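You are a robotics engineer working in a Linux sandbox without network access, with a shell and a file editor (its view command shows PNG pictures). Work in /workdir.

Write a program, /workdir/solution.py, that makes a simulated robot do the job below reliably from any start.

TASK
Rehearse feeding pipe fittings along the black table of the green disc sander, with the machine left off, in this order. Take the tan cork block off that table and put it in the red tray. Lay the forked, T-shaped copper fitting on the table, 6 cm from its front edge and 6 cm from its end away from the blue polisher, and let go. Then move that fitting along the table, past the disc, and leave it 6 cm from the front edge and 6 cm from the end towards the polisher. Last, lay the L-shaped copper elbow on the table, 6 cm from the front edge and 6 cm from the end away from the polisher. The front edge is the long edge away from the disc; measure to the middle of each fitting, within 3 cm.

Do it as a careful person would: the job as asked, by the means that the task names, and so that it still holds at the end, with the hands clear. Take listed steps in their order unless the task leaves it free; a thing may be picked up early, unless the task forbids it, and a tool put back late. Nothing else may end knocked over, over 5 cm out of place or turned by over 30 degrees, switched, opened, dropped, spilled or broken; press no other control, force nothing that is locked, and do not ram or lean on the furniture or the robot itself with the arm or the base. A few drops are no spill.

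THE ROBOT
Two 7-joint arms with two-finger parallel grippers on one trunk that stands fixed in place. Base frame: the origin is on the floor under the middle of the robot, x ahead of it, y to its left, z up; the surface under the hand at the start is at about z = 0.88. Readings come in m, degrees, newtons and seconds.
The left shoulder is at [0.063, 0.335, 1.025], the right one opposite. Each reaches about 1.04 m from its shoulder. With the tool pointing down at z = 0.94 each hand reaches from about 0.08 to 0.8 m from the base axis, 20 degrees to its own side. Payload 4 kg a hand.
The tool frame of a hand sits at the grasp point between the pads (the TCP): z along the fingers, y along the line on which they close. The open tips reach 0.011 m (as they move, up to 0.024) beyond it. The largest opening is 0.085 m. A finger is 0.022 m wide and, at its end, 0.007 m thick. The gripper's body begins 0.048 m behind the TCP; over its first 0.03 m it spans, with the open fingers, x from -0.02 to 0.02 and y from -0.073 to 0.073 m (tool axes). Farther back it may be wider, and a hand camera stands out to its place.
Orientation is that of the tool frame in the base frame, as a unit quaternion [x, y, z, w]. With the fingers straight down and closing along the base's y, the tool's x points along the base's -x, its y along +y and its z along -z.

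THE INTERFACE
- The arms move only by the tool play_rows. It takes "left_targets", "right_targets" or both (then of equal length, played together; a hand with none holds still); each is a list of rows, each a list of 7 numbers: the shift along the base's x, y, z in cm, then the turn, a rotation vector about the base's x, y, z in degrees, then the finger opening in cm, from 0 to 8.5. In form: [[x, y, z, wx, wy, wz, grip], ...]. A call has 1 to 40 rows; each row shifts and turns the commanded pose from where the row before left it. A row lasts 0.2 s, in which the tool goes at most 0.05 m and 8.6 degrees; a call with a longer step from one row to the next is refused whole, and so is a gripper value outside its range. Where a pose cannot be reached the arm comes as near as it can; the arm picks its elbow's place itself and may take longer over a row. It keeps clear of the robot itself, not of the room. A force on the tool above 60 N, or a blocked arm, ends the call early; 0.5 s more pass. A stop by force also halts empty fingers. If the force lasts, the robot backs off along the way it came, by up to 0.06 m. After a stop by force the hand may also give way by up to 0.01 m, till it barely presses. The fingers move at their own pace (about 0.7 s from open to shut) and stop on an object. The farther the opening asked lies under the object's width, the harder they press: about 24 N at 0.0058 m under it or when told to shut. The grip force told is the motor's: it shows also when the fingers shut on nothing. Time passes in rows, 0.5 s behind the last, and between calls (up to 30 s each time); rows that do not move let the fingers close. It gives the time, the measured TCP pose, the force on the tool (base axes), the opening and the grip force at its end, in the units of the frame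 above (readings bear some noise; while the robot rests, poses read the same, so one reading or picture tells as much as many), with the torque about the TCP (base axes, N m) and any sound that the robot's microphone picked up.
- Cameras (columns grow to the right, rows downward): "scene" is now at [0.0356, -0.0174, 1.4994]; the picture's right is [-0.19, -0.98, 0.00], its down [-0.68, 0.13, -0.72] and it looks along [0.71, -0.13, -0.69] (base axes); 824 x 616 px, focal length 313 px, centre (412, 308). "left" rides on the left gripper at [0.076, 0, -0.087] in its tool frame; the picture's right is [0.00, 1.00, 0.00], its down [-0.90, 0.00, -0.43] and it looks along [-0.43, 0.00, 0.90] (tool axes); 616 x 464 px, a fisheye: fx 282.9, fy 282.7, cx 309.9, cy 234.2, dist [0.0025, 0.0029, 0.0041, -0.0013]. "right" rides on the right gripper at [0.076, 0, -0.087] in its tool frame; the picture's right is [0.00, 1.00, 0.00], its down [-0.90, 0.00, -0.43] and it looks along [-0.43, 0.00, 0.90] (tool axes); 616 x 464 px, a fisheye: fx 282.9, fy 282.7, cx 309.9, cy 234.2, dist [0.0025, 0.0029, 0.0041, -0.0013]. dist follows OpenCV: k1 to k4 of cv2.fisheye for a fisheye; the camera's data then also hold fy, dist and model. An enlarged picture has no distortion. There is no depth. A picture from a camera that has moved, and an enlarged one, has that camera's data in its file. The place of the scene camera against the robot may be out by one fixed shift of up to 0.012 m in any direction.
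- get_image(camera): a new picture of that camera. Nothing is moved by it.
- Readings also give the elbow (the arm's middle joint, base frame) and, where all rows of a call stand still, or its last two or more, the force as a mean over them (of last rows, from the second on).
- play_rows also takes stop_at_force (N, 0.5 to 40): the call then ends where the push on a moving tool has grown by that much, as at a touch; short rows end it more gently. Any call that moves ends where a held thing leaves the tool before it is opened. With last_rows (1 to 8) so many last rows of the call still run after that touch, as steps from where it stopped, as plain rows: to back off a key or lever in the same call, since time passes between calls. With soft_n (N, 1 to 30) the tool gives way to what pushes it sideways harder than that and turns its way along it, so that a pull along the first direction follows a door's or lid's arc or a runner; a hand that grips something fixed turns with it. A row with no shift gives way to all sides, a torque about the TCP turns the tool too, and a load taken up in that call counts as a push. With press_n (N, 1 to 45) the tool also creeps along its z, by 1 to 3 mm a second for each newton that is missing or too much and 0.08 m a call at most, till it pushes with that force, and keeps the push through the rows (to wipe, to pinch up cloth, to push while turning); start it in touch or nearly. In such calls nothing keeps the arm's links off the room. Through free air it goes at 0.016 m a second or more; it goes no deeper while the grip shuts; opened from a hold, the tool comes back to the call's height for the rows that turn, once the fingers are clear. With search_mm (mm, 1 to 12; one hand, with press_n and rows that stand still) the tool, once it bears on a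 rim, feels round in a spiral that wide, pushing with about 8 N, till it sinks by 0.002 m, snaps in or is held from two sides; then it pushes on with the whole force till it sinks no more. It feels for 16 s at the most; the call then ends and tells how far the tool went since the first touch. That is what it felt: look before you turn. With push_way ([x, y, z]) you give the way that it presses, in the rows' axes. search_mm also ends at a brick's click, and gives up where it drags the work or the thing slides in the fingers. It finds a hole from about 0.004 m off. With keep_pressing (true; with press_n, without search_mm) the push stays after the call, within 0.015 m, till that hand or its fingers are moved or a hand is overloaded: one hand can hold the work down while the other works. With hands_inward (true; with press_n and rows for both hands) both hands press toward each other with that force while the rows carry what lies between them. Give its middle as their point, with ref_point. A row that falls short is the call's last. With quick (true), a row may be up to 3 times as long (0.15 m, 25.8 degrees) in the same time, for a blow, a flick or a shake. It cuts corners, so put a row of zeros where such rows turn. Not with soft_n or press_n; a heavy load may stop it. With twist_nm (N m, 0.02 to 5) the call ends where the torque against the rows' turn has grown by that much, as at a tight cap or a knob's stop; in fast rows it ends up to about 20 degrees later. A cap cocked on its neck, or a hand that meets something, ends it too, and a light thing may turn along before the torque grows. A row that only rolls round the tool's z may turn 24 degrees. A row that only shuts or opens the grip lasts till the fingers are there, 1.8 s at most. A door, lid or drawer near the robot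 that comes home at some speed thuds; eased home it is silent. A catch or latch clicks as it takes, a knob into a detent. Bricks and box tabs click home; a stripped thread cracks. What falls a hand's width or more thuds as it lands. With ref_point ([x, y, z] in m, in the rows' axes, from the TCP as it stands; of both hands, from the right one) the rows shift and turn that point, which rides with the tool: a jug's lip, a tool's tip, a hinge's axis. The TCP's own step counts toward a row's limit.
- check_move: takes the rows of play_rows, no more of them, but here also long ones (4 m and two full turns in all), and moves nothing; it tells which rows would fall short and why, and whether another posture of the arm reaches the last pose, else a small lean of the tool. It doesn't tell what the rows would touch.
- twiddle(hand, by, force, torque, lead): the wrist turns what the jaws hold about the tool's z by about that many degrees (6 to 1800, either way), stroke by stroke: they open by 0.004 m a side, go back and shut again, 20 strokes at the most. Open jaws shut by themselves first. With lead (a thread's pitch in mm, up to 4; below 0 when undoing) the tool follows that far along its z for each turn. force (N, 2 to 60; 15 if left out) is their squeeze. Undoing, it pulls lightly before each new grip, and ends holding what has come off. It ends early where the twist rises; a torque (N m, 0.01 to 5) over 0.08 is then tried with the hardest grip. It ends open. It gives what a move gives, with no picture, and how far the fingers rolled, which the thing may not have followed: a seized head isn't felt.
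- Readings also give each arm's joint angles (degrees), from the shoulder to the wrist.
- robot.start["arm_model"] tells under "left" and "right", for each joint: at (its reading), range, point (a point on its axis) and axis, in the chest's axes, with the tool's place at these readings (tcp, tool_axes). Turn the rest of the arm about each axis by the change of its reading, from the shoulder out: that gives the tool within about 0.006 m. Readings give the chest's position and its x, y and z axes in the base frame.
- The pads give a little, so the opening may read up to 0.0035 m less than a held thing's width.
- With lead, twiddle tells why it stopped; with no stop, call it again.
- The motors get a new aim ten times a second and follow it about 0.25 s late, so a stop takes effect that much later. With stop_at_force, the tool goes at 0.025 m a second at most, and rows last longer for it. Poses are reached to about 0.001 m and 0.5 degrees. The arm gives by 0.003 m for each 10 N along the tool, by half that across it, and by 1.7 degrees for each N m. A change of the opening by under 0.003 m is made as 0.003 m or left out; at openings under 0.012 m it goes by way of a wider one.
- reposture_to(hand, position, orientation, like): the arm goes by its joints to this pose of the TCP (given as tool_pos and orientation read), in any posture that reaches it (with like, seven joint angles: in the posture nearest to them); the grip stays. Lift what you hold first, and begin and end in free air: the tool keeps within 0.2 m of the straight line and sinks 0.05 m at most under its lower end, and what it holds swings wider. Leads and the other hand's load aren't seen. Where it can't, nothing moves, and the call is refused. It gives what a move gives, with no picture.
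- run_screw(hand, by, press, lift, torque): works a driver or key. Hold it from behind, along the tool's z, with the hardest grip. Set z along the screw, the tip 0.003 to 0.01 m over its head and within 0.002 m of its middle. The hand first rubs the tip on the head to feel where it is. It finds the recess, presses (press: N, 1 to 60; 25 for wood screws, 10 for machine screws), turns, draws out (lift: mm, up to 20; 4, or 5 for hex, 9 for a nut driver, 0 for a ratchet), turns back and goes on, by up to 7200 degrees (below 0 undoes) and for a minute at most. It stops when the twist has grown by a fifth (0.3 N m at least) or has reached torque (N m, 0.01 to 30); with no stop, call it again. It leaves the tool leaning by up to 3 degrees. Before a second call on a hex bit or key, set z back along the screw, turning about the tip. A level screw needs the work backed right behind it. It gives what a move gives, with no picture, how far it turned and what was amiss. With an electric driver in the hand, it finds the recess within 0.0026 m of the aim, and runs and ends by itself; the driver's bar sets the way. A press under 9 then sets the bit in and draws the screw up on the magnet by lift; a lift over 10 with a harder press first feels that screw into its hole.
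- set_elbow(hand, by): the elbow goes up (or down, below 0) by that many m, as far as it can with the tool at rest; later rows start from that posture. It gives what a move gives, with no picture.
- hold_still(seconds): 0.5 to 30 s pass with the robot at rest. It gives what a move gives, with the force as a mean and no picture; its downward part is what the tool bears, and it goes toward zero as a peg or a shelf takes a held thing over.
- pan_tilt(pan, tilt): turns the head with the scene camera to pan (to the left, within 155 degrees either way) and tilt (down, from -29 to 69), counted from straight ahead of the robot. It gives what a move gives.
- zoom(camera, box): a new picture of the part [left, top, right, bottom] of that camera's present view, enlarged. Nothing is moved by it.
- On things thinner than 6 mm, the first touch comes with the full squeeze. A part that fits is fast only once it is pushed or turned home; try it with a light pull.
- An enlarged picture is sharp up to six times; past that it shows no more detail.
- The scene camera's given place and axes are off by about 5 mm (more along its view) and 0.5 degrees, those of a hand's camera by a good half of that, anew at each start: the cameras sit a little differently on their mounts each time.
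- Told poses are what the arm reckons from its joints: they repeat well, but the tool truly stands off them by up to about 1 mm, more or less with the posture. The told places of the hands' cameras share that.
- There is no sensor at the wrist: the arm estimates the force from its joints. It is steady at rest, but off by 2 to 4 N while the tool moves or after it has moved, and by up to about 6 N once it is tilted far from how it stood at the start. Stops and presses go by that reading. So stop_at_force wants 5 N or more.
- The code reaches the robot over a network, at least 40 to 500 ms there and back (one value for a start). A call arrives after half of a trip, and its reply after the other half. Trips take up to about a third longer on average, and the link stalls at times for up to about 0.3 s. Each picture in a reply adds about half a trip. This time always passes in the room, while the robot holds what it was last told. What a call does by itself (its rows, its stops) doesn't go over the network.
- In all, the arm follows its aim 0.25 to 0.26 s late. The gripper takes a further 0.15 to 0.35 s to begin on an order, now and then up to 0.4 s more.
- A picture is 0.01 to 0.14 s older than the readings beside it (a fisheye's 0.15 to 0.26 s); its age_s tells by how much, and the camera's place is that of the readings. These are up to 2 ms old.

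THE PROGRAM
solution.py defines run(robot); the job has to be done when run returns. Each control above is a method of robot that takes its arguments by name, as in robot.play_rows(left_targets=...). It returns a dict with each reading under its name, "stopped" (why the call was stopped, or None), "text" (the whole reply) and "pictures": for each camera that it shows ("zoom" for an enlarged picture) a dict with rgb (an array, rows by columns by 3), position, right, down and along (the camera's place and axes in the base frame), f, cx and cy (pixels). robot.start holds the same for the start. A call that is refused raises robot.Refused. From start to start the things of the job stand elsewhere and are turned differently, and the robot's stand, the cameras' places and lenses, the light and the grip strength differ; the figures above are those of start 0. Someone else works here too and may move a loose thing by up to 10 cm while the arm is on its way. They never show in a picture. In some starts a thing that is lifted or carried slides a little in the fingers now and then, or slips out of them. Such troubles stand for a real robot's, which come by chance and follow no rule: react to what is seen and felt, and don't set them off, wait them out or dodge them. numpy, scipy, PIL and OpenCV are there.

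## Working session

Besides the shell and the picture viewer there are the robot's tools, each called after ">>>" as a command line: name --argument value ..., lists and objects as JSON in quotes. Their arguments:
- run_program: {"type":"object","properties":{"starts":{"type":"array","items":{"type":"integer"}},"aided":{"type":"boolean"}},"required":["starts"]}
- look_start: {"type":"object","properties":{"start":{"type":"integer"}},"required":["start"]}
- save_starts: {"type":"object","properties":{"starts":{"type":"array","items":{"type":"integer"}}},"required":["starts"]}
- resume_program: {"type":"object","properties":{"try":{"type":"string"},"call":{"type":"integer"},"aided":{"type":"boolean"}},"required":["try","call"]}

Start 0 reads:
t: 0.0
left_tool_pos: [0.3373, 0.1667, 1.2641]
left_orientation: [0.0, 1.0, 0.0, 0.0]
left_ft_force: [0.0, 0.0, 0.0]
left_ft_torque: [0.0, 0.0, 0.0]
left_width: 0.0852
left_grip_force: 0.1
left_joint angles: [28.0, 4.9, -2.6, 60.8, 0.2, 114.3, 149.5]
left_elbow: [0.0942, 0.318, 1.444]
right_tool_pos: [0.3481, -0.1427, 1.264]
right_orientation: [0.0, 1.0, 0.0, 0.0]
right_ft_force: [0.0, 0.0, 0.0]
right_ft_torque: [0.0, 0.0, 0.0]
right_width: 0.0852
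right_grip_force: 0.1
right_joint angles: [28.9, 8.2, -5.1, 57.1, 0.8, 114.8, 146.4]
right_elbow: [0.1139, -0.306, 1.4412]
chest position: [-0.0, 0.0001, 1.0249]
chest axes: [[1.0, 0.0, 0.0], [0.0, 1.0, 0.0], [0.0, 0.0, 1.0]]
head pan, tilt: [-10.7, 44.0]
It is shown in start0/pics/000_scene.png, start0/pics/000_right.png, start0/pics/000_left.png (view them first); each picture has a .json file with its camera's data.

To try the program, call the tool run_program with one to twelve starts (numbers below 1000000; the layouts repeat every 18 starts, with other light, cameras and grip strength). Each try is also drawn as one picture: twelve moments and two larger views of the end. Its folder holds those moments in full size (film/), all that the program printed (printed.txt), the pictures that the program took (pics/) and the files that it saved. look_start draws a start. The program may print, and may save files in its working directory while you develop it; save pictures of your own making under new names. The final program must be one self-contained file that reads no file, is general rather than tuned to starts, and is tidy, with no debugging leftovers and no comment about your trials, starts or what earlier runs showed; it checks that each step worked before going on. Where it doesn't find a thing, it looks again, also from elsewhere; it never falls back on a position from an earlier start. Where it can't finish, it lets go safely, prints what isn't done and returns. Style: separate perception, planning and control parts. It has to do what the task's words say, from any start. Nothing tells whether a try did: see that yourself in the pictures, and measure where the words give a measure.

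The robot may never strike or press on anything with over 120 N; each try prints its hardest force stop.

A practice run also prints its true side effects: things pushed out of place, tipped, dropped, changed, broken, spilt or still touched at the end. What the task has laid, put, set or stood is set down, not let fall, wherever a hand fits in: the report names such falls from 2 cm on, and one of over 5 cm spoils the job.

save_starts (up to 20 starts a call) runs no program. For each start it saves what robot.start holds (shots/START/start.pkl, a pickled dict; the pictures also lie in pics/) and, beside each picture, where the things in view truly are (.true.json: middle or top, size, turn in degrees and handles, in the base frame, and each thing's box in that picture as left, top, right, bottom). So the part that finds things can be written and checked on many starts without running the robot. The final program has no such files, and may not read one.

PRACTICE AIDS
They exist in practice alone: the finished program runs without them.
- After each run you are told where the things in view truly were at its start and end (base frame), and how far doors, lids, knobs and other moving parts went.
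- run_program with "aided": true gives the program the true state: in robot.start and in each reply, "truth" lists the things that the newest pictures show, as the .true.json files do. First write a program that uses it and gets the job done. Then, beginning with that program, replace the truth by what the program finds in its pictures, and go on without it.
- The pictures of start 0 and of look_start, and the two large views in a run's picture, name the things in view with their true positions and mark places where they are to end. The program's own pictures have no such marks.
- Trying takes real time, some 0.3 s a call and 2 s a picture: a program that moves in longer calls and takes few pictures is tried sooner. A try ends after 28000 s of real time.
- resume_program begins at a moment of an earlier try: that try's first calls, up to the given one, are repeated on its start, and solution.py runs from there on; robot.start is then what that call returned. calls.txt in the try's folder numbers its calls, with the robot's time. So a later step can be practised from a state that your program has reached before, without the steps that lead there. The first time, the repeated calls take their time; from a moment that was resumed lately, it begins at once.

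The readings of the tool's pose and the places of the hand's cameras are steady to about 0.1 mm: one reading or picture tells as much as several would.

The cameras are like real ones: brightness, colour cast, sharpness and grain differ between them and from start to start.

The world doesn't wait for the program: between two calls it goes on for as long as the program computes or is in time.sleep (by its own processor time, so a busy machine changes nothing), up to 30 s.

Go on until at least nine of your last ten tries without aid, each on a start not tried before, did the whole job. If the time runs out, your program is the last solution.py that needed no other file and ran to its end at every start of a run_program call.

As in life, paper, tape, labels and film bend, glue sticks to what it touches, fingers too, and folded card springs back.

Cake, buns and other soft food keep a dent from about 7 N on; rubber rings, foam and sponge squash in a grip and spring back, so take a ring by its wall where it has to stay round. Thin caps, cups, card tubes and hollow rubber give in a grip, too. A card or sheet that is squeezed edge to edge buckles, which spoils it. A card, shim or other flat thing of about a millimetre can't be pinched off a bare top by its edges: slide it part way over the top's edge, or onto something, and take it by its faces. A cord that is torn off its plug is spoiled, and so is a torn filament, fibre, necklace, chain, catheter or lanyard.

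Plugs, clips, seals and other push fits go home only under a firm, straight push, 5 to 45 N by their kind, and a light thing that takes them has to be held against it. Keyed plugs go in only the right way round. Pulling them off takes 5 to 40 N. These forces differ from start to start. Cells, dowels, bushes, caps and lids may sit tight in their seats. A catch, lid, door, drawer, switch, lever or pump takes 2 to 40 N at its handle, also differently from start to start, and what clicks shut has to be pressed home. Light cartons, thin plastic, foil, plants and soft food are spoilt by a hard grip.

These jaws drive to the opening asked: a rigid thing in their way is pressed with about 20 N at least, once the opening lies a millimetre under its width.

```bash
cd /workdir; ls -laR . | head -50; cat start0/pics/*.json; nproc; free -g; python3 -V; pip list 2>/dev/null
```

```text
.:
total 16
drwxr-xr-x  4 agent agent 4096 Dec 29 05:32 .
drwxr-xr-x 22 root  root  4096 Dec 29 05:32 ..
drwxr-xr-x  2 agent agent 4096 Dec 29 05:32 pics
drwxr-xr-x  3 agent agent 4096 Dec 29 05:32 start0

./pics:
total 8
drwxr-xr-x 2 agent agent 4096 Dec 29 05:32 .
drwxr-xr-x 4 agent agent 4096 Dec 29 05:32 ..

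./start0:
total 12
drwxr-xr-x 3 agent agent 4096 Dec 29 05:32 .
drwxr-xr-x 4 agent agent 4096 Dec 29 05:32 ..
drwxr-xr-x 2 agent agent 4096 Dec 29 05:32 pics

./start0/pics:
total 1648
drwxr-xr-x 2 agent agent   4096 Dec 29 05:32 .
drwxr-xr-x 3 agent agent   4096 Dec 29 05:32 ..
-rw-r--r-- 1 agent agent    266 Jan  1  1970 000_left.json
-rw-r--r-- 1 agent agent 384447 Jan  1  1970 000_left.png
-rw-r--r-- 1 agent agent    273 Jan  1  1970 000_right.json
-rw-r--r-- 1 agent agent 431873 Jan  1  1970 000_right.png
-rw-r--r-- 1 agent agent    200 Jan  1  1970 000_scene.json
-rw-r--r-- 1 agent agent 844732 Jan  1  1970 000_scene.png
{"position": [0.26, 0.1668, 1.3507], "right": [0.0006, 1.0, -0.0017], "down": [0.9028, 0.0002, 0.43], "along": [0.43, -0.0018, -0.9028], "f": 282.9, "cx": 309.9, "cy": 234.2, "fy": 282.7, "dist": [0.0025, 0.0029, 0.0041, -0.0013], "model": "fisheye", "age_s": 0.223}{"position": [0.2719, -0.1425, 1.3507], "right": [0.0012, 1.0, -0.0025], "down": [0.9029, 0.0001, 0.4297], "along": [0.4297, -0.0028, -0.9029], "f": 282.9, "cx": 309.9, "cy": 234.2, "fy": 282.7, "dist": [0.0025, 0.0029, 0.0041, -0.0013], "model": "fisheye", "age_s": 0.172}{"position": [0.0356, -0.0174, 1.4994], "right": [-0.1861, -0.9825, 0.0], "down": [-0.6827, 0.1293, -0.7192], "along": [0.7066, -0.1338, -0.6948], "f": 313.4, "cx": 412.0, "cy": 308.0, "age_s": 0.029}2
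               total        used        free      shared  buff/cache   available
Mem:               3           0           3           0           0           3
Swap:              0           0           0
Python 3.13.15
```

View /workdir/start0/pics/000_scene.png

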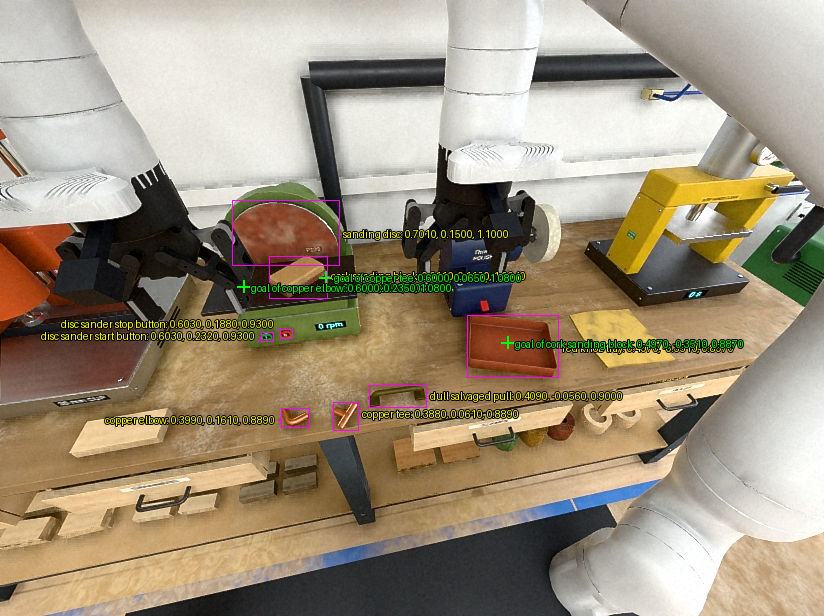

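View /workdir/start0/pics/000_right.png

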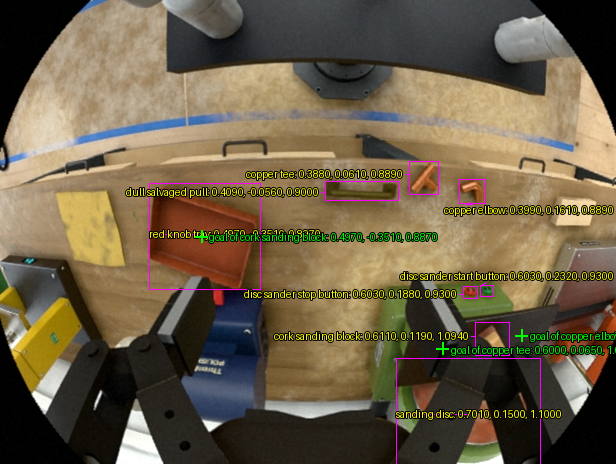

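View /workdir/start0/pics/000_left.png

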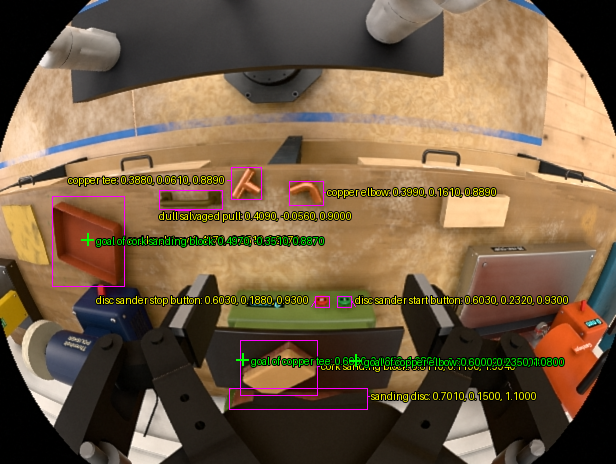

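>>> save_starts --starts '[0,1,2,3,4,5,6,7,8,9,10,11,12,13,14,15,16,17]'

```text
shots/0: start.pkl, pics/000_scene.true.json, pics/000_right.true.json, pics/000_left.true.json
shots/1: start.pkl, pics/000_scene.true.json, pics/000_right.true.json, pics/000_left.true.json
shots/2: start.pkl, pics/000_scene.true.json, pics/000_right.true.json, pics/000_left.true.json
shots/3: start.pkl, pics/000_scene.true.json, pics/000_right.true.json, pics/000_left.true.json
shots/4: start.pkl, pics/000_scene.true.json, pics/000_right.true.json, pics/000_left.true.json
shots/5: start.pkl, pics/000_scene.true.json, pics/000_right.true.json, pics/000_left.true.json
shots/6: start.pkl, pics/000_scene.true.json, pics/000_right.true.json, pics/000_left.true.json
shots/7: start.pkl, pics/000_scene.true.json, pics/000_right.true.json, pics/000_left.true.json
shots/8: start.pkl, pics/000_scene.true.json, pics/000_right.true.json, pics/000_left.true.json
shots/9: start.pkl, pics/000_scene.true.json, pics/000_right.true.json, pics/000_left.true.json
shots/10: start.pkl, pics/000_scene.true.json, pics/000_right.true.json, pics/000_left.true.json
shots/11: start.pkl, pics/000_scene.true.json, pics/000_right.true.json, pics/000_left.true.json
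shots/12: start.pkl, pics/000_scene.true.json, pics/000_right.true.json, pics/000_left.true.json
shots/13: start.pkl, pics/000_scene.true.json, pics/000_right.true.json, pics/000_left.true.json
shots/14: start.pkl, pics/000_scene.true.json, pics/000_right.true.json, pics/000_left.true.json
shots/15: start.pkl, pics/000_scene.true.json, pics/000_right.true.json, pics/000_left.true.json
shots/16: start.pkl, pics/000_scene.true.json, pics/000_right.true.json, pics/000_left.true.json
shots/17: start.pkl, pics/000_scene.true.json, pics/000_right.true.json, pics/000_left.true.json
```

```bash
cd /workdir; ls -la shots/0 shots/0/pics; cat shots/0/pics/000_scene.true.json; echo; python3 -c "
import pickle
d=pickle.load(open('shots/0/start.pkl','rb'))
for k,v in d.items():
    if k=='pictures':
        for c,p in v.items(): print(c,{kk:(vv if kk!='rgb' else vv.shape) for kk,vv in p.items()})
    else: print(k,':',v)
"; python3 -c "
import numpy,scipy,cv2,PIL;print(numpy.__version__,scipy.__version__,cv2.__version__,PIL.__version__)"; python3 -c "import matplotlib"; python3 -c "import sklearn"
```

```text
shots/0:
total 3180
drwxr-xr-x  3 agent agent    4096 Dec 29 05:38 .
drwxr-xr-x 20 agent agent    4096 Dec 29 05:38 ..
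drwxr-xr-x  2 agent agent    4096 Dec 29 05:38 pics
-rw-r--r--  1 agent agent 3242600 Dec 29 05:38 start.pkl

shots/0/pics:
total 1692
drwxr-xr-x 2 agent agent   4096 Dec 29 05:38 .
drwxr-xr-x 3 agent agent   4096 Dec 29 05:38 ..
-rw-r--r-- 1 agent agent    266 Jan  1  1970 000_left.json
-rw-r--r-- 1 agent agent 386852 Jan  1  1970 000_left.png
-rw-r--r-- 1 agent agent   1617 Jan  1  1970 000_left.true.json
-rw-r--r-- 1 agent agent    273 Jan  1  1970 000_right.json
-rw-r--r-- 1 agent agent 435636 Jan  1  1970 000_right.png
-rw-r--r-- 1 agent agent   1618 Jan  1  1970 000_right.true.json
-rw-r--r-- 1 agent agent    200 Jan  1  1970 000_scene.json
-rw-r--r-- 1 agent agent 871723 Jan  1  1970 000_scene.png
-rw-r--r-- 1 agent agent   1618 Jan  1  1970 000_scene.true.json
{"time_s": 0.0, "things": [{"name": "cork sanding block", "centre": [0.611, 0.119, 1.094], "size": [0.1, 0.058, 0.028], "yaw": 132.0, "tilt": 0, "foot_top_z": [1.08, 1.108], "box": [269, 256, 327, 298]}, {"name": "red knob tray", "centre": [0.497, -0.351, 0.897], "size": [0.2, 0.15, 0.035], "yaw": -109.0, "tilt": 0, "foot_top_z": [0.88, 0.915], "box": [467, 315, 558, 377]}, {"name": "copper tee", "centre": [0.388, 0.061, 0.889], "size": [0.056, 0.039, 0.018], "yaw": -34.0, "tilt": 0, "foot_top_z": [0.88, 0.898], "box": [333, 402, 358, 430]}, {"name": "sander table", "top": [0.61, 0.15, 1.08], "size": [0.28, 0.13], "yaw": -90.0}, {"name": "copper elbow", "centre": [0.399, 0.161, 0.889], "size": [0.052, 0.049, 0.025], "yaw": -157.0, "tilt": 0, "foot_top_z": [0.876, 0.902], "box": [281, 408, 309, 427]}, {"name": "dull salvaged pull", "centre": [0.409, -0.056, 0.9], "size": [0.124, 0.026, 0.04], "yaw": -92.0, "tilt": 0, "foot_top_z": [0.88, 0.92], "box": [369, 385, 426, 407]}, {"name": "sanding disc", "centre":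 [0.701, 0.15, 1.1], "moves": "turns", "axis": [1.0, 0.0, 0.0], "pivot": [0.71, 0.15, 1.1], "now": 0.0, "shut_open": [0.0, 360.0], "box": [232, 200, 339, 265]}, {"name": "disc sander stop button", "centre": [0.603, 0.188, 0.93], "handles": [[0.599, 0.188, 0.93]], "moves": "slides", "axis": [1.0, 0.0, 0.0], "now": -0.0, "shut_open": [0.0, 0.003], "box": [280, 329, 292, 338]}, {"name": "disc sander start button", "centre": [0.603, 0.232, 0.93], "handles": [[0.599, 0.232, 0.93]], "moves": "slides", "axis": [1.0, 0.0, 0.0], "now": -0.0, "shut_open": [0.0, 0.003], "box": [261, 332, 273, 341]}]}
stopped : None
text : t: 0.0
left_tool_pos: [0.3373, 0.1667, 1.2641]
left_orientation: [0.0, 1.0, 0.0, 0.0]
left_ft_force: [0.0, 0.0, 0.0]
left_ft_torque: [0.0, 0.0, 0.0]
left_width: 0.0852
left_grip_force: 0.1
left_joint angles: [28.0, 4.9, -2.6, 60.8, 0.2, 114.3, 149.5]
left_elbow: [0.0942, 0.318, 1.444]
right_tool_pos: [0.3481, -0.1427, 1.264]
right_orientation: [0.0, 1.0, 0.0, 0.0]
right_ft_force: [0.0, 0.0, 0.0]
right_ft_torque: [0.0, 0.0, 0.0]
right_width: 0.0852
right_grip_force: 0.1
right_joint angles: [28.9, 8.2, -5.1, 57.1, 0.8, 114.8, 146.4]
right_elbow: [0.1139, -0.306, 1.4412]
chest position: [-0.0, 0.0001, 1.0249]
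chest axes: [[1.0, 0.0, 0.0], [0.0, 1.0, 0.0], [0.0, 0.0, 1.0]]
head pan, tilt: [-10.7, 44.0]
t : 0.0
left_tool_pos : [0.3373, 0.1667, 1.2641]
left_orientation : [0.0, 1.0, 0.0, 0.0]
left_ft_force : [0.0, 0.0, 0.0]
left_ft_torque : [0.0, 0.0, 0.0]
left_width : 0.0852
left_grip_force : 0.1
left_joint angles : [28.0, 4.9, -2.6, 60.8, 0.2, 114.3, 149.5]
left_elbow : [0.0942, 0.318, 1.444]
right_tool_pos : [0.3481, -0.1427, 1.264]
right_orientation : [0.0, 1.0, 0.0, 0.0]
right_ft_force : [0.0, 0.0, 0.0]
right_ft_torque : [0.0, 0.0, 0.0]
right_width : 0.0852
right_grip_force : 0.1
right_joint angles : [28.9, 8.2, -5.1, 57.1, 0.8, 114.8, 146.4]
right_elbow : [0.1139, -0.306, 1.4412]
chest position : [-0.0, 0.0001, 1.0249]
chest axes : [[1.0, 0.0, 0.0], [0.0, 1.0, 0.0], [0.0, 0.0, 1.0]]
head pan, tilt : [-10.7, 44.0]
scene {'position': array([ 0.0356, -0.0174,  1.4994]), 'right': array([-0.1861, -0.9825,  0.    ]), 'down': array([-0.6827,  0.1293, -0.7192]), 'along': array([ 0.7066, -0.1338, -0.6948]), 'f': 313.4, 'cx': 412.0, 'cy': 308.0, 'age_s': 0.029, 'rgb': (616, 824, 3)}
right {'position': array([ 0.2719, -0.1425,  1.3507]), 'right': array([ 0.0012,  1.    , -0.0025]), 'down': array([9.029e-01, 1.000e-04, 4.297e-01]), 'along': array([ 0.4297, -0.0028, -0.9029]), 'f': 282.9, 'cx': 309.9, 'cy': 234.2, 'fy': 282.7, 'dist': array([ 0.0025,  0.0029,  0.0041, -0.0013]), 'model': 'fisheye', 'age_s': 0.172, 'rgb': (464, 616, 3)}
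left {'position': array([0.26  , 0.1668, 1.3507]), 'right': array([ 6.0e-04,  1.0e+00, -1.7e-03]), 'down': array([9.028e-01, 2.000e-04, 4.300e-01]), 'along': array([ 0.43  , -0.0018, -0.9028]), 'f': 282.9, 'cx': 309.9, 'cy': 234.2, 'fy': 282.7, 'dist': array([ 0.0025,  0.0029,  0.0041, -0.0013]), 'model': 'fisheye', 'age_s': 0.223, 'rgb': (464, 616, 3)}
arm_model : {'left': {'at': [28.04, 4.87, -2.6, 60.79, 0.24, 114.32, 149.46], 'range': [[-175.0, 175.0], [-126.0, 126.0], [-175.0, 175.0], [2.0, 145.0], [-175.0, 175.0], [-117.0, 117.0], [-175.0, 175.0]], 'point': [[0.06, 0.33, -0.1284], [0.0625, 0.3347, 0.0], [0.0813, 0.332, 0.2096], [0.0938, 0.3181, 0.4193], [0.2541, 0.2161, 0.5052], [0.3372, 0.1669, 0.5489], [0.3371, 0.1667, 0.3814]], 'axis': [[0.0, 0.0, -1.0], [0.4701, 0.8826, 0.0], [0.0749, -0.0399, 0.9964], [0.5095, 0.8604, -0.0039], [0.7848, -0.4629, 0.4122], [0.5081, 0.8613, 0.0], [0.0004, -0.0003, -1.0]], 'slides': [False, False, False, False, False, False, False], 'tcp': [0.3372, 0.1667, 0.2394], 'tool_axes': [[-1.0, -0.0001, -0.0004], [-0.0001, 1.0, -0.0003], [0.0004, -0.0003, -1.0]]}, 'right': {'at': [28.9, 8.16, -5.12, 57.07, 0.82, 114.83, 146.37], 'range': [[-175.0, 175.0], [-126.0, 126.0], [-175.0, 175.0], [2.0, 145.0], [-175.0, 175.0], [-117.0, 117.0], [-175.0, 175.0]], 'point': [[0.06, -0.33, -0.1284], [0.0626, -0.3347, 0.0], [0.0918, -0.3259, 0.2083], [0.1144, -0.3061, 0.4166], [0.2683, -0.1961, 0.5041], [0.3483, -0.1426, 0.5486], [0.3482, -0.1426, 0.3811]], 'axis': [[0.0, 0.0, 1.0], [-0.4834, 0.8754, 0.0], [-0.1242, -0.0686, -0.9899], [-0.5587, 0.8293, 0.0127], [-0.7558, -0.5028, -0.4195], [-0.5538, 0.8327, -0.0004], [0.0001, 0.0005, 1.0]], 'slides': [False, False, False, False, False, False, False], 'tcp': [0.3482, -0.1427, 0.239], 'tool_axes': [[-1.0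, 0.0001, 0.0001], [0.0001, 1.0, -0.0005], [-0.0001, -0.0005, -1.0]]}}
2.3.5 1.16.1 4.12.0 12.3.0Traceback (most recent call last):
  File "<string>", line 1, in <module>
    import matplotlib
ModuleNotFoundError: No module named 'matplotlib'
Traceback (most recent call last):
  File "<string>", line 1, in <module>
    import sklearn
ModuleNotFoundError: No module named 'sklearn'
```

```bash
cd /workdir; cat > truth.py <<'E'
import json,pickle
def truth(s):
    T={}
    for c in ['scene','left','right']:
        for t in json.load(open(f'/workdir/shots/{s}/pics/000_{c}.true.json'))['things']:
            T.setdefault(t['name'],t)
    return T
def start(s): return pickle.load(open(f'/workdir/shots/{s}/start.pkl','rb'))
E
python3 -c "
from truth import *
for s in range(18):
    T=truth(s); d=start(s)
    print('---',s,d['left_tool_pos'],d['right_tool_pos'],d['head pan, tilt'],d['chest position'], d['pictures']['scene']['f'])
    for n,t in T.items():
        if 'button' in n: continue
        print('   ',n,t.get('centre',t.get('top')),t.get('size'),t.get('yaw'),t.get('foot_top_z'))
"
python3 -c "
from PIL import Image
for k in range(3):
    W=Image.new('RGB',(824*2,616*3))
    for i in range(6):
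        W.paste(Image.open(f'shots/{k*6+i}/pics/000_scene.png'),(824*(i%2),616*(i//2)))
    W.save(f'/tmp/m{k}.png')
"
```

```text
--- 0 [0.3373, 0.1667, 1.2641] [0.3481, -0.1427, 1.264] [-10.7, 44.0] [-0.0, 0.0001, 1.0249] 313.4
    cork sanding block [0.611, 0.119, 1.094] [0.1, 0.058, 0.028] 132.0 [1.08, 1.108]
    red knob tray [0.497, -0.351, 0.897] [0.2, 0.15, 0.035] -109.0 [0.88, 0.915]
    copper tee [0.388, 0.061, 0.889] [0.056, 0.039, 0.018] -34.0 [0.88, 0.898]
    sander table [0.61, 0.15, 1.08] [0.28, 0.13] -90.0 None
    copper elbow [0.399, 0.161, 0.889] [0.052, 0.049, 0.025] -157.0 [0.876, 0.902]
    dull salvaged pull [0.409, -0.056, 0.9] [0.124, 0.026, 0.04] -92.0 [0.88, 0.92]
    sanding disc [0.701, 0.15, 1.1] None None None
--- 1 [0.3127, 0.2087, 1.2639] [0.3618, -0.1024, 1.2638] [-16.1, 48.6] [-0.0001, 0.0001, 1.0247] 341.6
    cork sanding block [0.625, 0.15, 1.094] [0.1, 0.058, 0.028] 114.0 [1.08, 1.108]
    red knob tray [0.494, -0.308, 0.897] [0.2, 0.15, 0.035] 117.0 [0.88, 0.915]
    copper tee [0.441, 0.154, 0.889] [0.056, 0.039, 0.018] 51.0 [0.88, 0.898]
    sander table [0.61, 0.1, 1.08] [0.28, 0.13] -90.0 None
    copper elbow [0.42, 0.24, 0.889] [0.052, 0.049, 0.025] 168.0 [0.876, 0.902]
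    dull salvaged pull [0.409, 0.024, 0.9] [0.124, 0.026, 0.04] -92.0 [0.88, 0.92]
    sanding disc [0.701, 0.1, 1.1] None None None
--- 2 [0.3098, 0.2123, 1.2635] [0.3737, -0.3353, 1.1295] [6.5, 52.5] [-0.0001, -0.0002, 1.0248] 361.6
    cork sanding block [0.584, 0.147, 1.094] [0.1, 0.058, 0.028] -119.0 [1.08, 1.108]
    red knob tray [0.492, -0.154, 0.897] [0.2, 0.15, 0.035] 120.0 [0.88, 0.915]
    copper tee [0.419, 0.187, 0.889] [0.056, 0.039, 0.018] -12.0 [0.88, 0.898]
    sander table [0.61, 0.1, 1.08] [0.28, 0.13] -90.0 None
    copper elbow [0.501, 0.28, 0.889] [0.052, 0.049, 0.025] 100.0 [0.876, 0.902]
    polisher switch [0.605, -0.37, 0.933] None None None
    polishing mop [0.71, -0.535, 1.07] None None None
    dull salvaged pull [0.409, 0.044, 0.9] [0.124, 0.026, 0.04] -92.0 [0.88, 0.92]
    sanding disc [0.701, 0.1, 1.1] None None None
--- 3 [0.3266, 0.1867, 1.2635] [0.342, -0.156, 1.2641] [-8.5, 48.1] [0.0001, 0.0001, 1.0249] 366.0
    cork sanding block [0.614, -0.003, 1.094] [0.1, 0.058, 0.028] 8.0 [1.08, 1.108]
    red knob tray [0.468, -0.296, 0.897] [0.2, 0.15, 0.035] -90.0 [0.88, 0.915]
    copper tee [0.488, 0.048, 0.889] [0.056, 0.039, 0.018] -22.0 [0.88, 0.898]
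    sander table [0.61, 0.05, 1.08] [0.28, 0.13] -90.0 None
    copper elbow [0.513, 0.26, 0.889] [0.052, 0.049, 0.025] -133.0 [0.876, 0.902]
    dull salvaged pull [0.409, -0.017, 0.9] [0.124, 0.026, 0.04] -92.0 [0.88, 0.92]
    sanding disc [0.701, 0.05, 1.1] None None None
    oak offcut [0.428, 0.393, 0.891] [0.15, 0.064, 0.022] -89.0 [0.88, 0.902]
--- 4 [0.3232, 0.1933, 1.2642] [0.3521, -0.133, 1.2637] [-7.2, 57.2] [-0.0001, -0.0002, 1.0248] 345.7
    cork sanding block [0.535, 0.085, 1.094] [0.1, 0.058, 0.028] 41.0 [1.08, 1.108]
    red knob tray [0.381, -0.392, 0.897] [0.2, 0.15, 0.035] -112.0 [0.88, 0.915]
    copper tee [0.384, 0.077, 0.889] [0.056, 0.039, 0.018] -72.0 [0.88, 0.898]
    sander table [0.51, 0.1, 1.08] [0.28, 0.13] -90.0 None
    copper elbow [0.283, 0.226, 0.889] [0.052, 0.049, 0.025] -90.0 [0.876, 0.902]
    sanding disc [0.601, 0.1, 1.1] None None None
    dull salvaged pull [0.309, -0.044, 0.9] [0.124, 0.026, 0.04] -92.0 [0.88, 0.92]
    polisher switch [0.505, -0.37, 0.933] None None None
    oak offcut [0.328, 0.443, 0.891] [0.15, 0.064, 0.022] -89.0 [0.88, 0.902]
--- 5 [0.3116, 0.2106, 1.2636] [0.3671, -0.0811, 1.2641] [-3.1, 47.0] [-0.0, 0.0, 1.0248] 391.6
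    cork sanding block [0.584, 0.131, 1.094] [0.1, 0.058, 0.028] -177.0 [1.08, 1.108]
    red knob tray [0.448, -0.296, 0.897] [0.2, 0.15, 0.035] -139.0 [0.88, 0.915]
    copper tee [0.502, 0.196, 0.889] [0.056, 0.039, 0.018] -108.0 [0.88, 0.898]
    sander table [0.61, 0.1, 1.08] [0.28, 0.13] -90.0 None
    copper elbow [0.43, 0.281, 0.889] [0.052, 0.049, 0.025] -9.0 [0.876, 0.902]
    dull salvaged pull [0.409, 0.092, 0.9] [0.124, 0.026, 0.04] -92.0 [0.88, 0.92]
    sanding disc [0.701, 0.1, 1.1] None None None
--- 6 [0.3231, 0.1923, 1.2645] [0.3646, -0.0925, 1.2642] [-4.7, 40.3] [-0.0001, 0.0, 1.0248] 379.4
    cork sanding block [0.533, 0.199, 1.094] [0.1, 0.058, 0.028] 138.0 [1.08, 1.108]
    red knob tray [0.429, -0.327, 0.897] [0.2, 0.15, 0.035] 92.0 [0.88, 0.915]
    copper tee [0.432, -0.114, 0.889] [0.056, 0.039, 0.018] -36.0 [0.88, 0.898]
    sander table [0.56, 0.15, 1.08] [0.28, 0.13] -90.0 None
    copper elbow [0.447, 0.312, 0.889] [0.052, 0.049, 0.025] -131.0 [0.876, 0.902]
    dull salvaged pull [0.359, -0.144, 0.9] [0.124, 0.026, 0.04] -92.0 [0.88, 0.92]
    sanding disc [0.651, 0.15, 1.1] None None None
    polisher switch [0.555, -0.32, 0.933] None None None
--- 7 [0.3405, 0.16, 1.2642] [0.3681, -0.0799, 1.2645] [-6.9, 43.6] [0.0002, -0.0, 1.025] 365.2
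    cork sanding block [0.572, 0.043, 1.094] [0.1, 0.058, 0.028] 38.0 [1.08, 1.108]
    red knob tray [0.429, -0.306, 0.897] [0.2, 0.15, 0.035] -6.0 [0.88, 0.915]
    copper tee [0.465, -0.008, 0.889] [0.056, 0.039, 0.018] -99.0 [0.88, 0.898]
    sander table [0.56, 0.15, 1.08] [0.28, 0.13] -90.0 None
    copper elbow [0.425, 0.244, 0.889] [0.052, 0.049, 0.025] -60.0 [0.876, 0.902]
    sanding disc [0.651, 0.15, 1.1] None None None
    dull salvaged pull [0.359, -0.142, 0.9] [0.124, 0.026, 0.04] -92.0 [0.88, 0.92]
    polisher switch [0.555, -0.32, 0.933] None None None
--- 8 [0.3394, 0.5408, 1.2641] [0.3351, -0.1716, 1.2647] [-8.4, 44.0] [-0.0001, 0.0, 1.0248] 354.4
    cork sanding block [0.629, 0.119, 1.094] [0.1, 0.058, 0.028] 33.0 [1.08, 1.108]
    red knob tray [0.484, -0.417, 0.897] [0.2, 0.15, 0.035] 98.0 [0.88, 0.915]
    copper tee [0.49, -0.229, 0.889] [0.056, 0.039, 0.018] 50.0 [0.88, 0.898]
    sander table [0.61, 0.05, 1.08] [0.28, 0.13] -90.0 None
    copper elbow [0.444, 0.073, 0.889] [0.052, 0.049, 0.025] -179.0 [0.876, 0.902]
    dull salvaged pull [0.409, -0.203, 0.9] [0.124, 0.026, 0.04] -92.0 [0.88, 0.92]
    hinge borer head [0.718, 0.62, 1.154] None None None
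    oak offcut [0.428, 0.393, 0.891] [0.15, 0.064, 0.022] -89.0 [0.88, 0.902]
    hinge borer cup bit [0.68, 0.62, 1.007] None None None
--- 9 [0.3331, 0.1752, 1.2637] [0.3521, -0.1323, 1.2637] [-2.7, 53.6] [0.0, 0.0002, 1.0246] 309.6
    cork sanding block [0.574, 0.077, 1.094] [0.1, 0.058, 0.028] -78.0 [1.08, 1.108]
    red knob tray [0.484, -0.317, 0.897] [0.2, 0.15, 0.035] -114.0 [0.88, 0.915]
    copper tee [0.474, 0.039, 0.889] [0.056, 0.039, 0.018] -180.0 [0.88, 0.898]
    sander table [0.61, 0.1, 1.08] [0.28, 0.13] -90.0 None
    copper elbow [0.479, 0.221, 0.889] [0.052, 0.049, 0.025] -148.0 [0.876, 0.902]
    dull salvaged pull [0.409, 0.045, 0.9] [0.124, 0.026, 0.04] -92.0 [0.88, 0.92]
    sanding disc [0.701, 0.1, 1.1] None None None
--- 10 [0.3369, 0.1663, 1.2641] [0.3662, -0.0847, 1.264] [-10.4, 46.7] [0.0, 0.0001, 1.0248] 344.7
    cork sanding block [0.582, 0.052, 1.094] [0.1, 0.058, 0.028] 18.0 [1.08, 1.108]
    red knob tray [0.378, -0.311, 0.897] [0.2, 0.15, 0.035] -91.0 [0.88, 0.915]
    copper tee [0.454, 0.05, 0.889] [0.056, 0.039, 0.018] -107.0 [0.88, 0.898]
    sander table [0.56, 0.15, 1.08] [0.28, 0.13] -90.0 None
    copper elbow [0.351, 0.276, 0.889] [0.052, 0.049, 0.025] -56.0 [0.876, 0.902]
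    sanding disc [0.651, 0.15, 1.1] None None None
    dull salvaged pull [0.396, 0.043, 0.9] [0.124, 0.026, 0.04] -92.0 [0.88, 0.92]
    polisher switch [0.555, -0.32, 0.933] None None None
--- 11 [0.312, 0.2103, 1.2639] [0.3697, -0.0686, 1.263] [7.9, 52.8] [0.0001, -0.0003, 1.0246] 345.4
    cork sanding block [0.516, -0.017, 1.094] [0.1, 0.058, 0.028] 158.0 [1.08, 1.108]
    red knob tray [0.371, -0.212, 0.897] [0.2, 0.15, 0.035] 165.0 [0.88, 0.915]
    copper tee [0.289, 0.276, 0.889] [0.056, 0.039, 0.018] 20.0 [0.88, 0.898]
    sander table [0.51, 0.1, 1.08] [0.28, 0.13] -90.0 None
    copper elbow [0.372, 0.137, 0.889] [0.052, 0.049, 0.025] 35.0 [0.876, 0.902]
    sanding disc [0.601, 0.1, 1.1] None None None
    dull salvaged pull [0.309, 0.027, 0.9] [0.124, 0.026, 0.04] -92.0 [0.88, 0.92]
    oak offcut [0.328, 0.443, 0.891] [0.15, 0.064, 0.022] -89.0 [0.88, 0.902]
--- 12 [0.3448, 0.1505, 1.264] [0.3615, -0.1051, 1.2633] [-4.8, 44.4] [0.0, -0.0, 1.0247] 330.7
    cork sanding block [0.643, 0.066, 1.094] [0.1, 0.058, 0.028] 123.0 [1.08, 1.108]
    red knob tray [0.47, -0.19, 0.897] [0.2, 0.15, 0.035] -139.0 [0.88, 0.915]
    copper tee [0.408, 0.163, 0.889] [0.056, 0.039, 0.018] 72.0 [0.88, 0.898]
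    sander table [0.61, 0.05, 1.08] [0.28, 0.13] -90.0 None
    copper elbow [0.493, 0.146, 0.889] [0.052, 0.049, 0.025] -92.0 [0.876, 0.902]
    dull salvaged pull [0.409, 0.021, 0.9] [0.124, 0.026, 0.04] -92.0 [0.88, 0.92]
    sanding disc [0.701, 0.05, 1.1] None None None
--- 13 [0.3014, 0.2249, 1.264] [0.3672, -0.0828, 1.2641] [12.5, 53.3] [-0.0, 0.0, 1.0247] 422.7
    cork sanding block [0.543, 0.125, 1.094] [0.1, 0.058, 0.028] -158.0 [1.08, 1.108]
    red knob tray [0.424, -0.075, 0.897] [0.2, 0.15, 0.035] 8.0 [0.88, 0.915]
    copper tee [0.42, 0.148, 0.889] [0.056, 0.039, 0.018] 32.0 [0.88, 0.898]
    sander table [0.56, 0.1, 1.08] [0.28, 0.13] -90.0 None
    copper elbow [0.368, 0.301, 0.889] [0.052, 0.049, 0.025] 62.0 [0.876, 0.902]
    sanding disc [0.651, 0.1, 1.1] None None None
    dull salvaged pull [0.359, 0.096, 0.9] [0.124, 0.026, 0.04] -92.0 [0.88, 0.92]
    oak offcut [0.378, 0.443, 0.891] [0.15, 0.064, 0.022] -89.0 [0.88, 0.902]
--- 14 [0.3526, 0.1306, 1.2638] [0.3466, -0.1458, 1.2643] [-13.7, 57.5] [0.0, -0.0, 1.0248] 335.0
    cork sanding block [0.573, 0.047, 1.094] [0.1, 0.058, 0.028] 179.0 [1.08, 1.108]
    red knob tray [0.406, -0.388, 0.897] [0.2, 0.15, 0.035] -78.0 [0.88, 0.915]
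    copper tee [0.436, -0.021, 0.889] [0.056, 0.039, 0.018] 26.0 [0.88, 0.898]
    sander table [0.56, 0.05, 1.08] [0.28, 0.13] -90.0 None
    copper elbow [0.34, 0.244, 0.889] [0.052, 0.049, 0.025] 21.0 [0.876, 0.902]
    sanding disc [0.651, 0.05, 1.1] None None None
    dull salvaged pull [0.359, -0.13, 0.9] [0.124, 0.026, 0.04] -92.0 [0.88, 0.92]
--- 15 [0.3475, 0.1449, 1.2638] [0.3391, -0.1623, 1.264] [-11.3, 44.8] [-0.0001, 0.0, 1.025] 318.8
    cork sanding block [0.503, -0.051, 1.094] [0.1, 0.058, 0.028] -49.0 [1.08, 1.108]
    red knob tray [0.344, -0.417, 0.897] [0.2, 0.15, 0.035] 72.0 [0.88, 0.915]
    copper tee [0.3, -0.029, 0.889] [0.056, 0.039, 0.018] 120.0 [0.88, 0.898]
    sander table [0.51, 0.05, 1.08] [0.28, 0.13] -90.0 None
    copper elbow [0.397, 0.225, 0.889] [0.052, 0.049, 0.025] 134.0 [0.876, 0.902]
    sanding disc [0.601, 0.05, 1.1] None None None
    dull salvaged pull [0.309, -0.174, 0.9] [0.124, 0.026, 0.04] -92.0 [0.88, 0.92]
    oak offcut [0.328, 0.393, 0.891] [0.15, 0.064, 0.022] -89.0 [0.88, 0.902]
--- 16 [0.3485, 0.1418, 1.2639] [0.3437, -0.1524, 1.2644] [-14.5, 52.3] [-0.0001, -0.0, 1.0248] 315.5
    cork sanding block [0.56, 0.076, 1.094] [0.1, 0.058, 0.028] -171.0 [1.08, 1.108]
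    red knob tray [0.417, -0.394, 0.897] [0.2, 0.15, 0.035] 34.0 [0.88, 0.915]
    copper tee [0.386, 0.024, 0.889] [0.056, 0.039, 0.018] -171.0 [0.88, 0.898]
    sander table [0.56, 0.1, 1.08] [0.28, 0.13] -90.0 None
    copper elbow [0.423, -0.092, 0.889] [0.052, 0.049, 0.025] -31.0 [0.876, 0.902]
    sanding disc [0.651, 0.1, 1.1] None None None
    dull salvaged pull [0.359, -0.129, 0.9] [0.124, 0.026, 0.04] -92.0 [0.88, 0.92]
    polisher switch [0.555, -0.37, 0.933] None None None
--- 17 [0.3308, 0.1789, 1.2639] [0.3545, -0.1253, 1.264] [-8.6, 40.3] [-0.0, -0.0, 1.0248] 337.3
    cork sanding block [0.532, 0.167, 1.094] [0.1, 0.058, 0.028] -7.0 [1.08, 1.108]
    red knob tray [0.456, -0.225, 0.897] [0.2, 0.15, 0.035] 2.0 [0.88, 0.915]
    copper tee [0.449, 0.143, 0.889] [0.056, 0.039, 0.018] -170.0 [0.88, 0.898]
    sander table [0.56, 0.05, 1.08] [0.28, 0.13] -90.0 None
    copper elbow [0.438, 0.259, 0.889] [0.052, 0.049, 0.025] 143.0 [0.876, 0.902]
    sanding disc [0.651, 0.05, 1.1] None None None
    dull salvaged pull [0.359, 0.047, 0.9] [0.124, 0.026, 0.04] -92.0 [0.88, 0.92]
    oak offcut [0.378, 0.393, 0.891] [0.15, 0.064, 0.022] -89.0 [0.88, 0.902]
```

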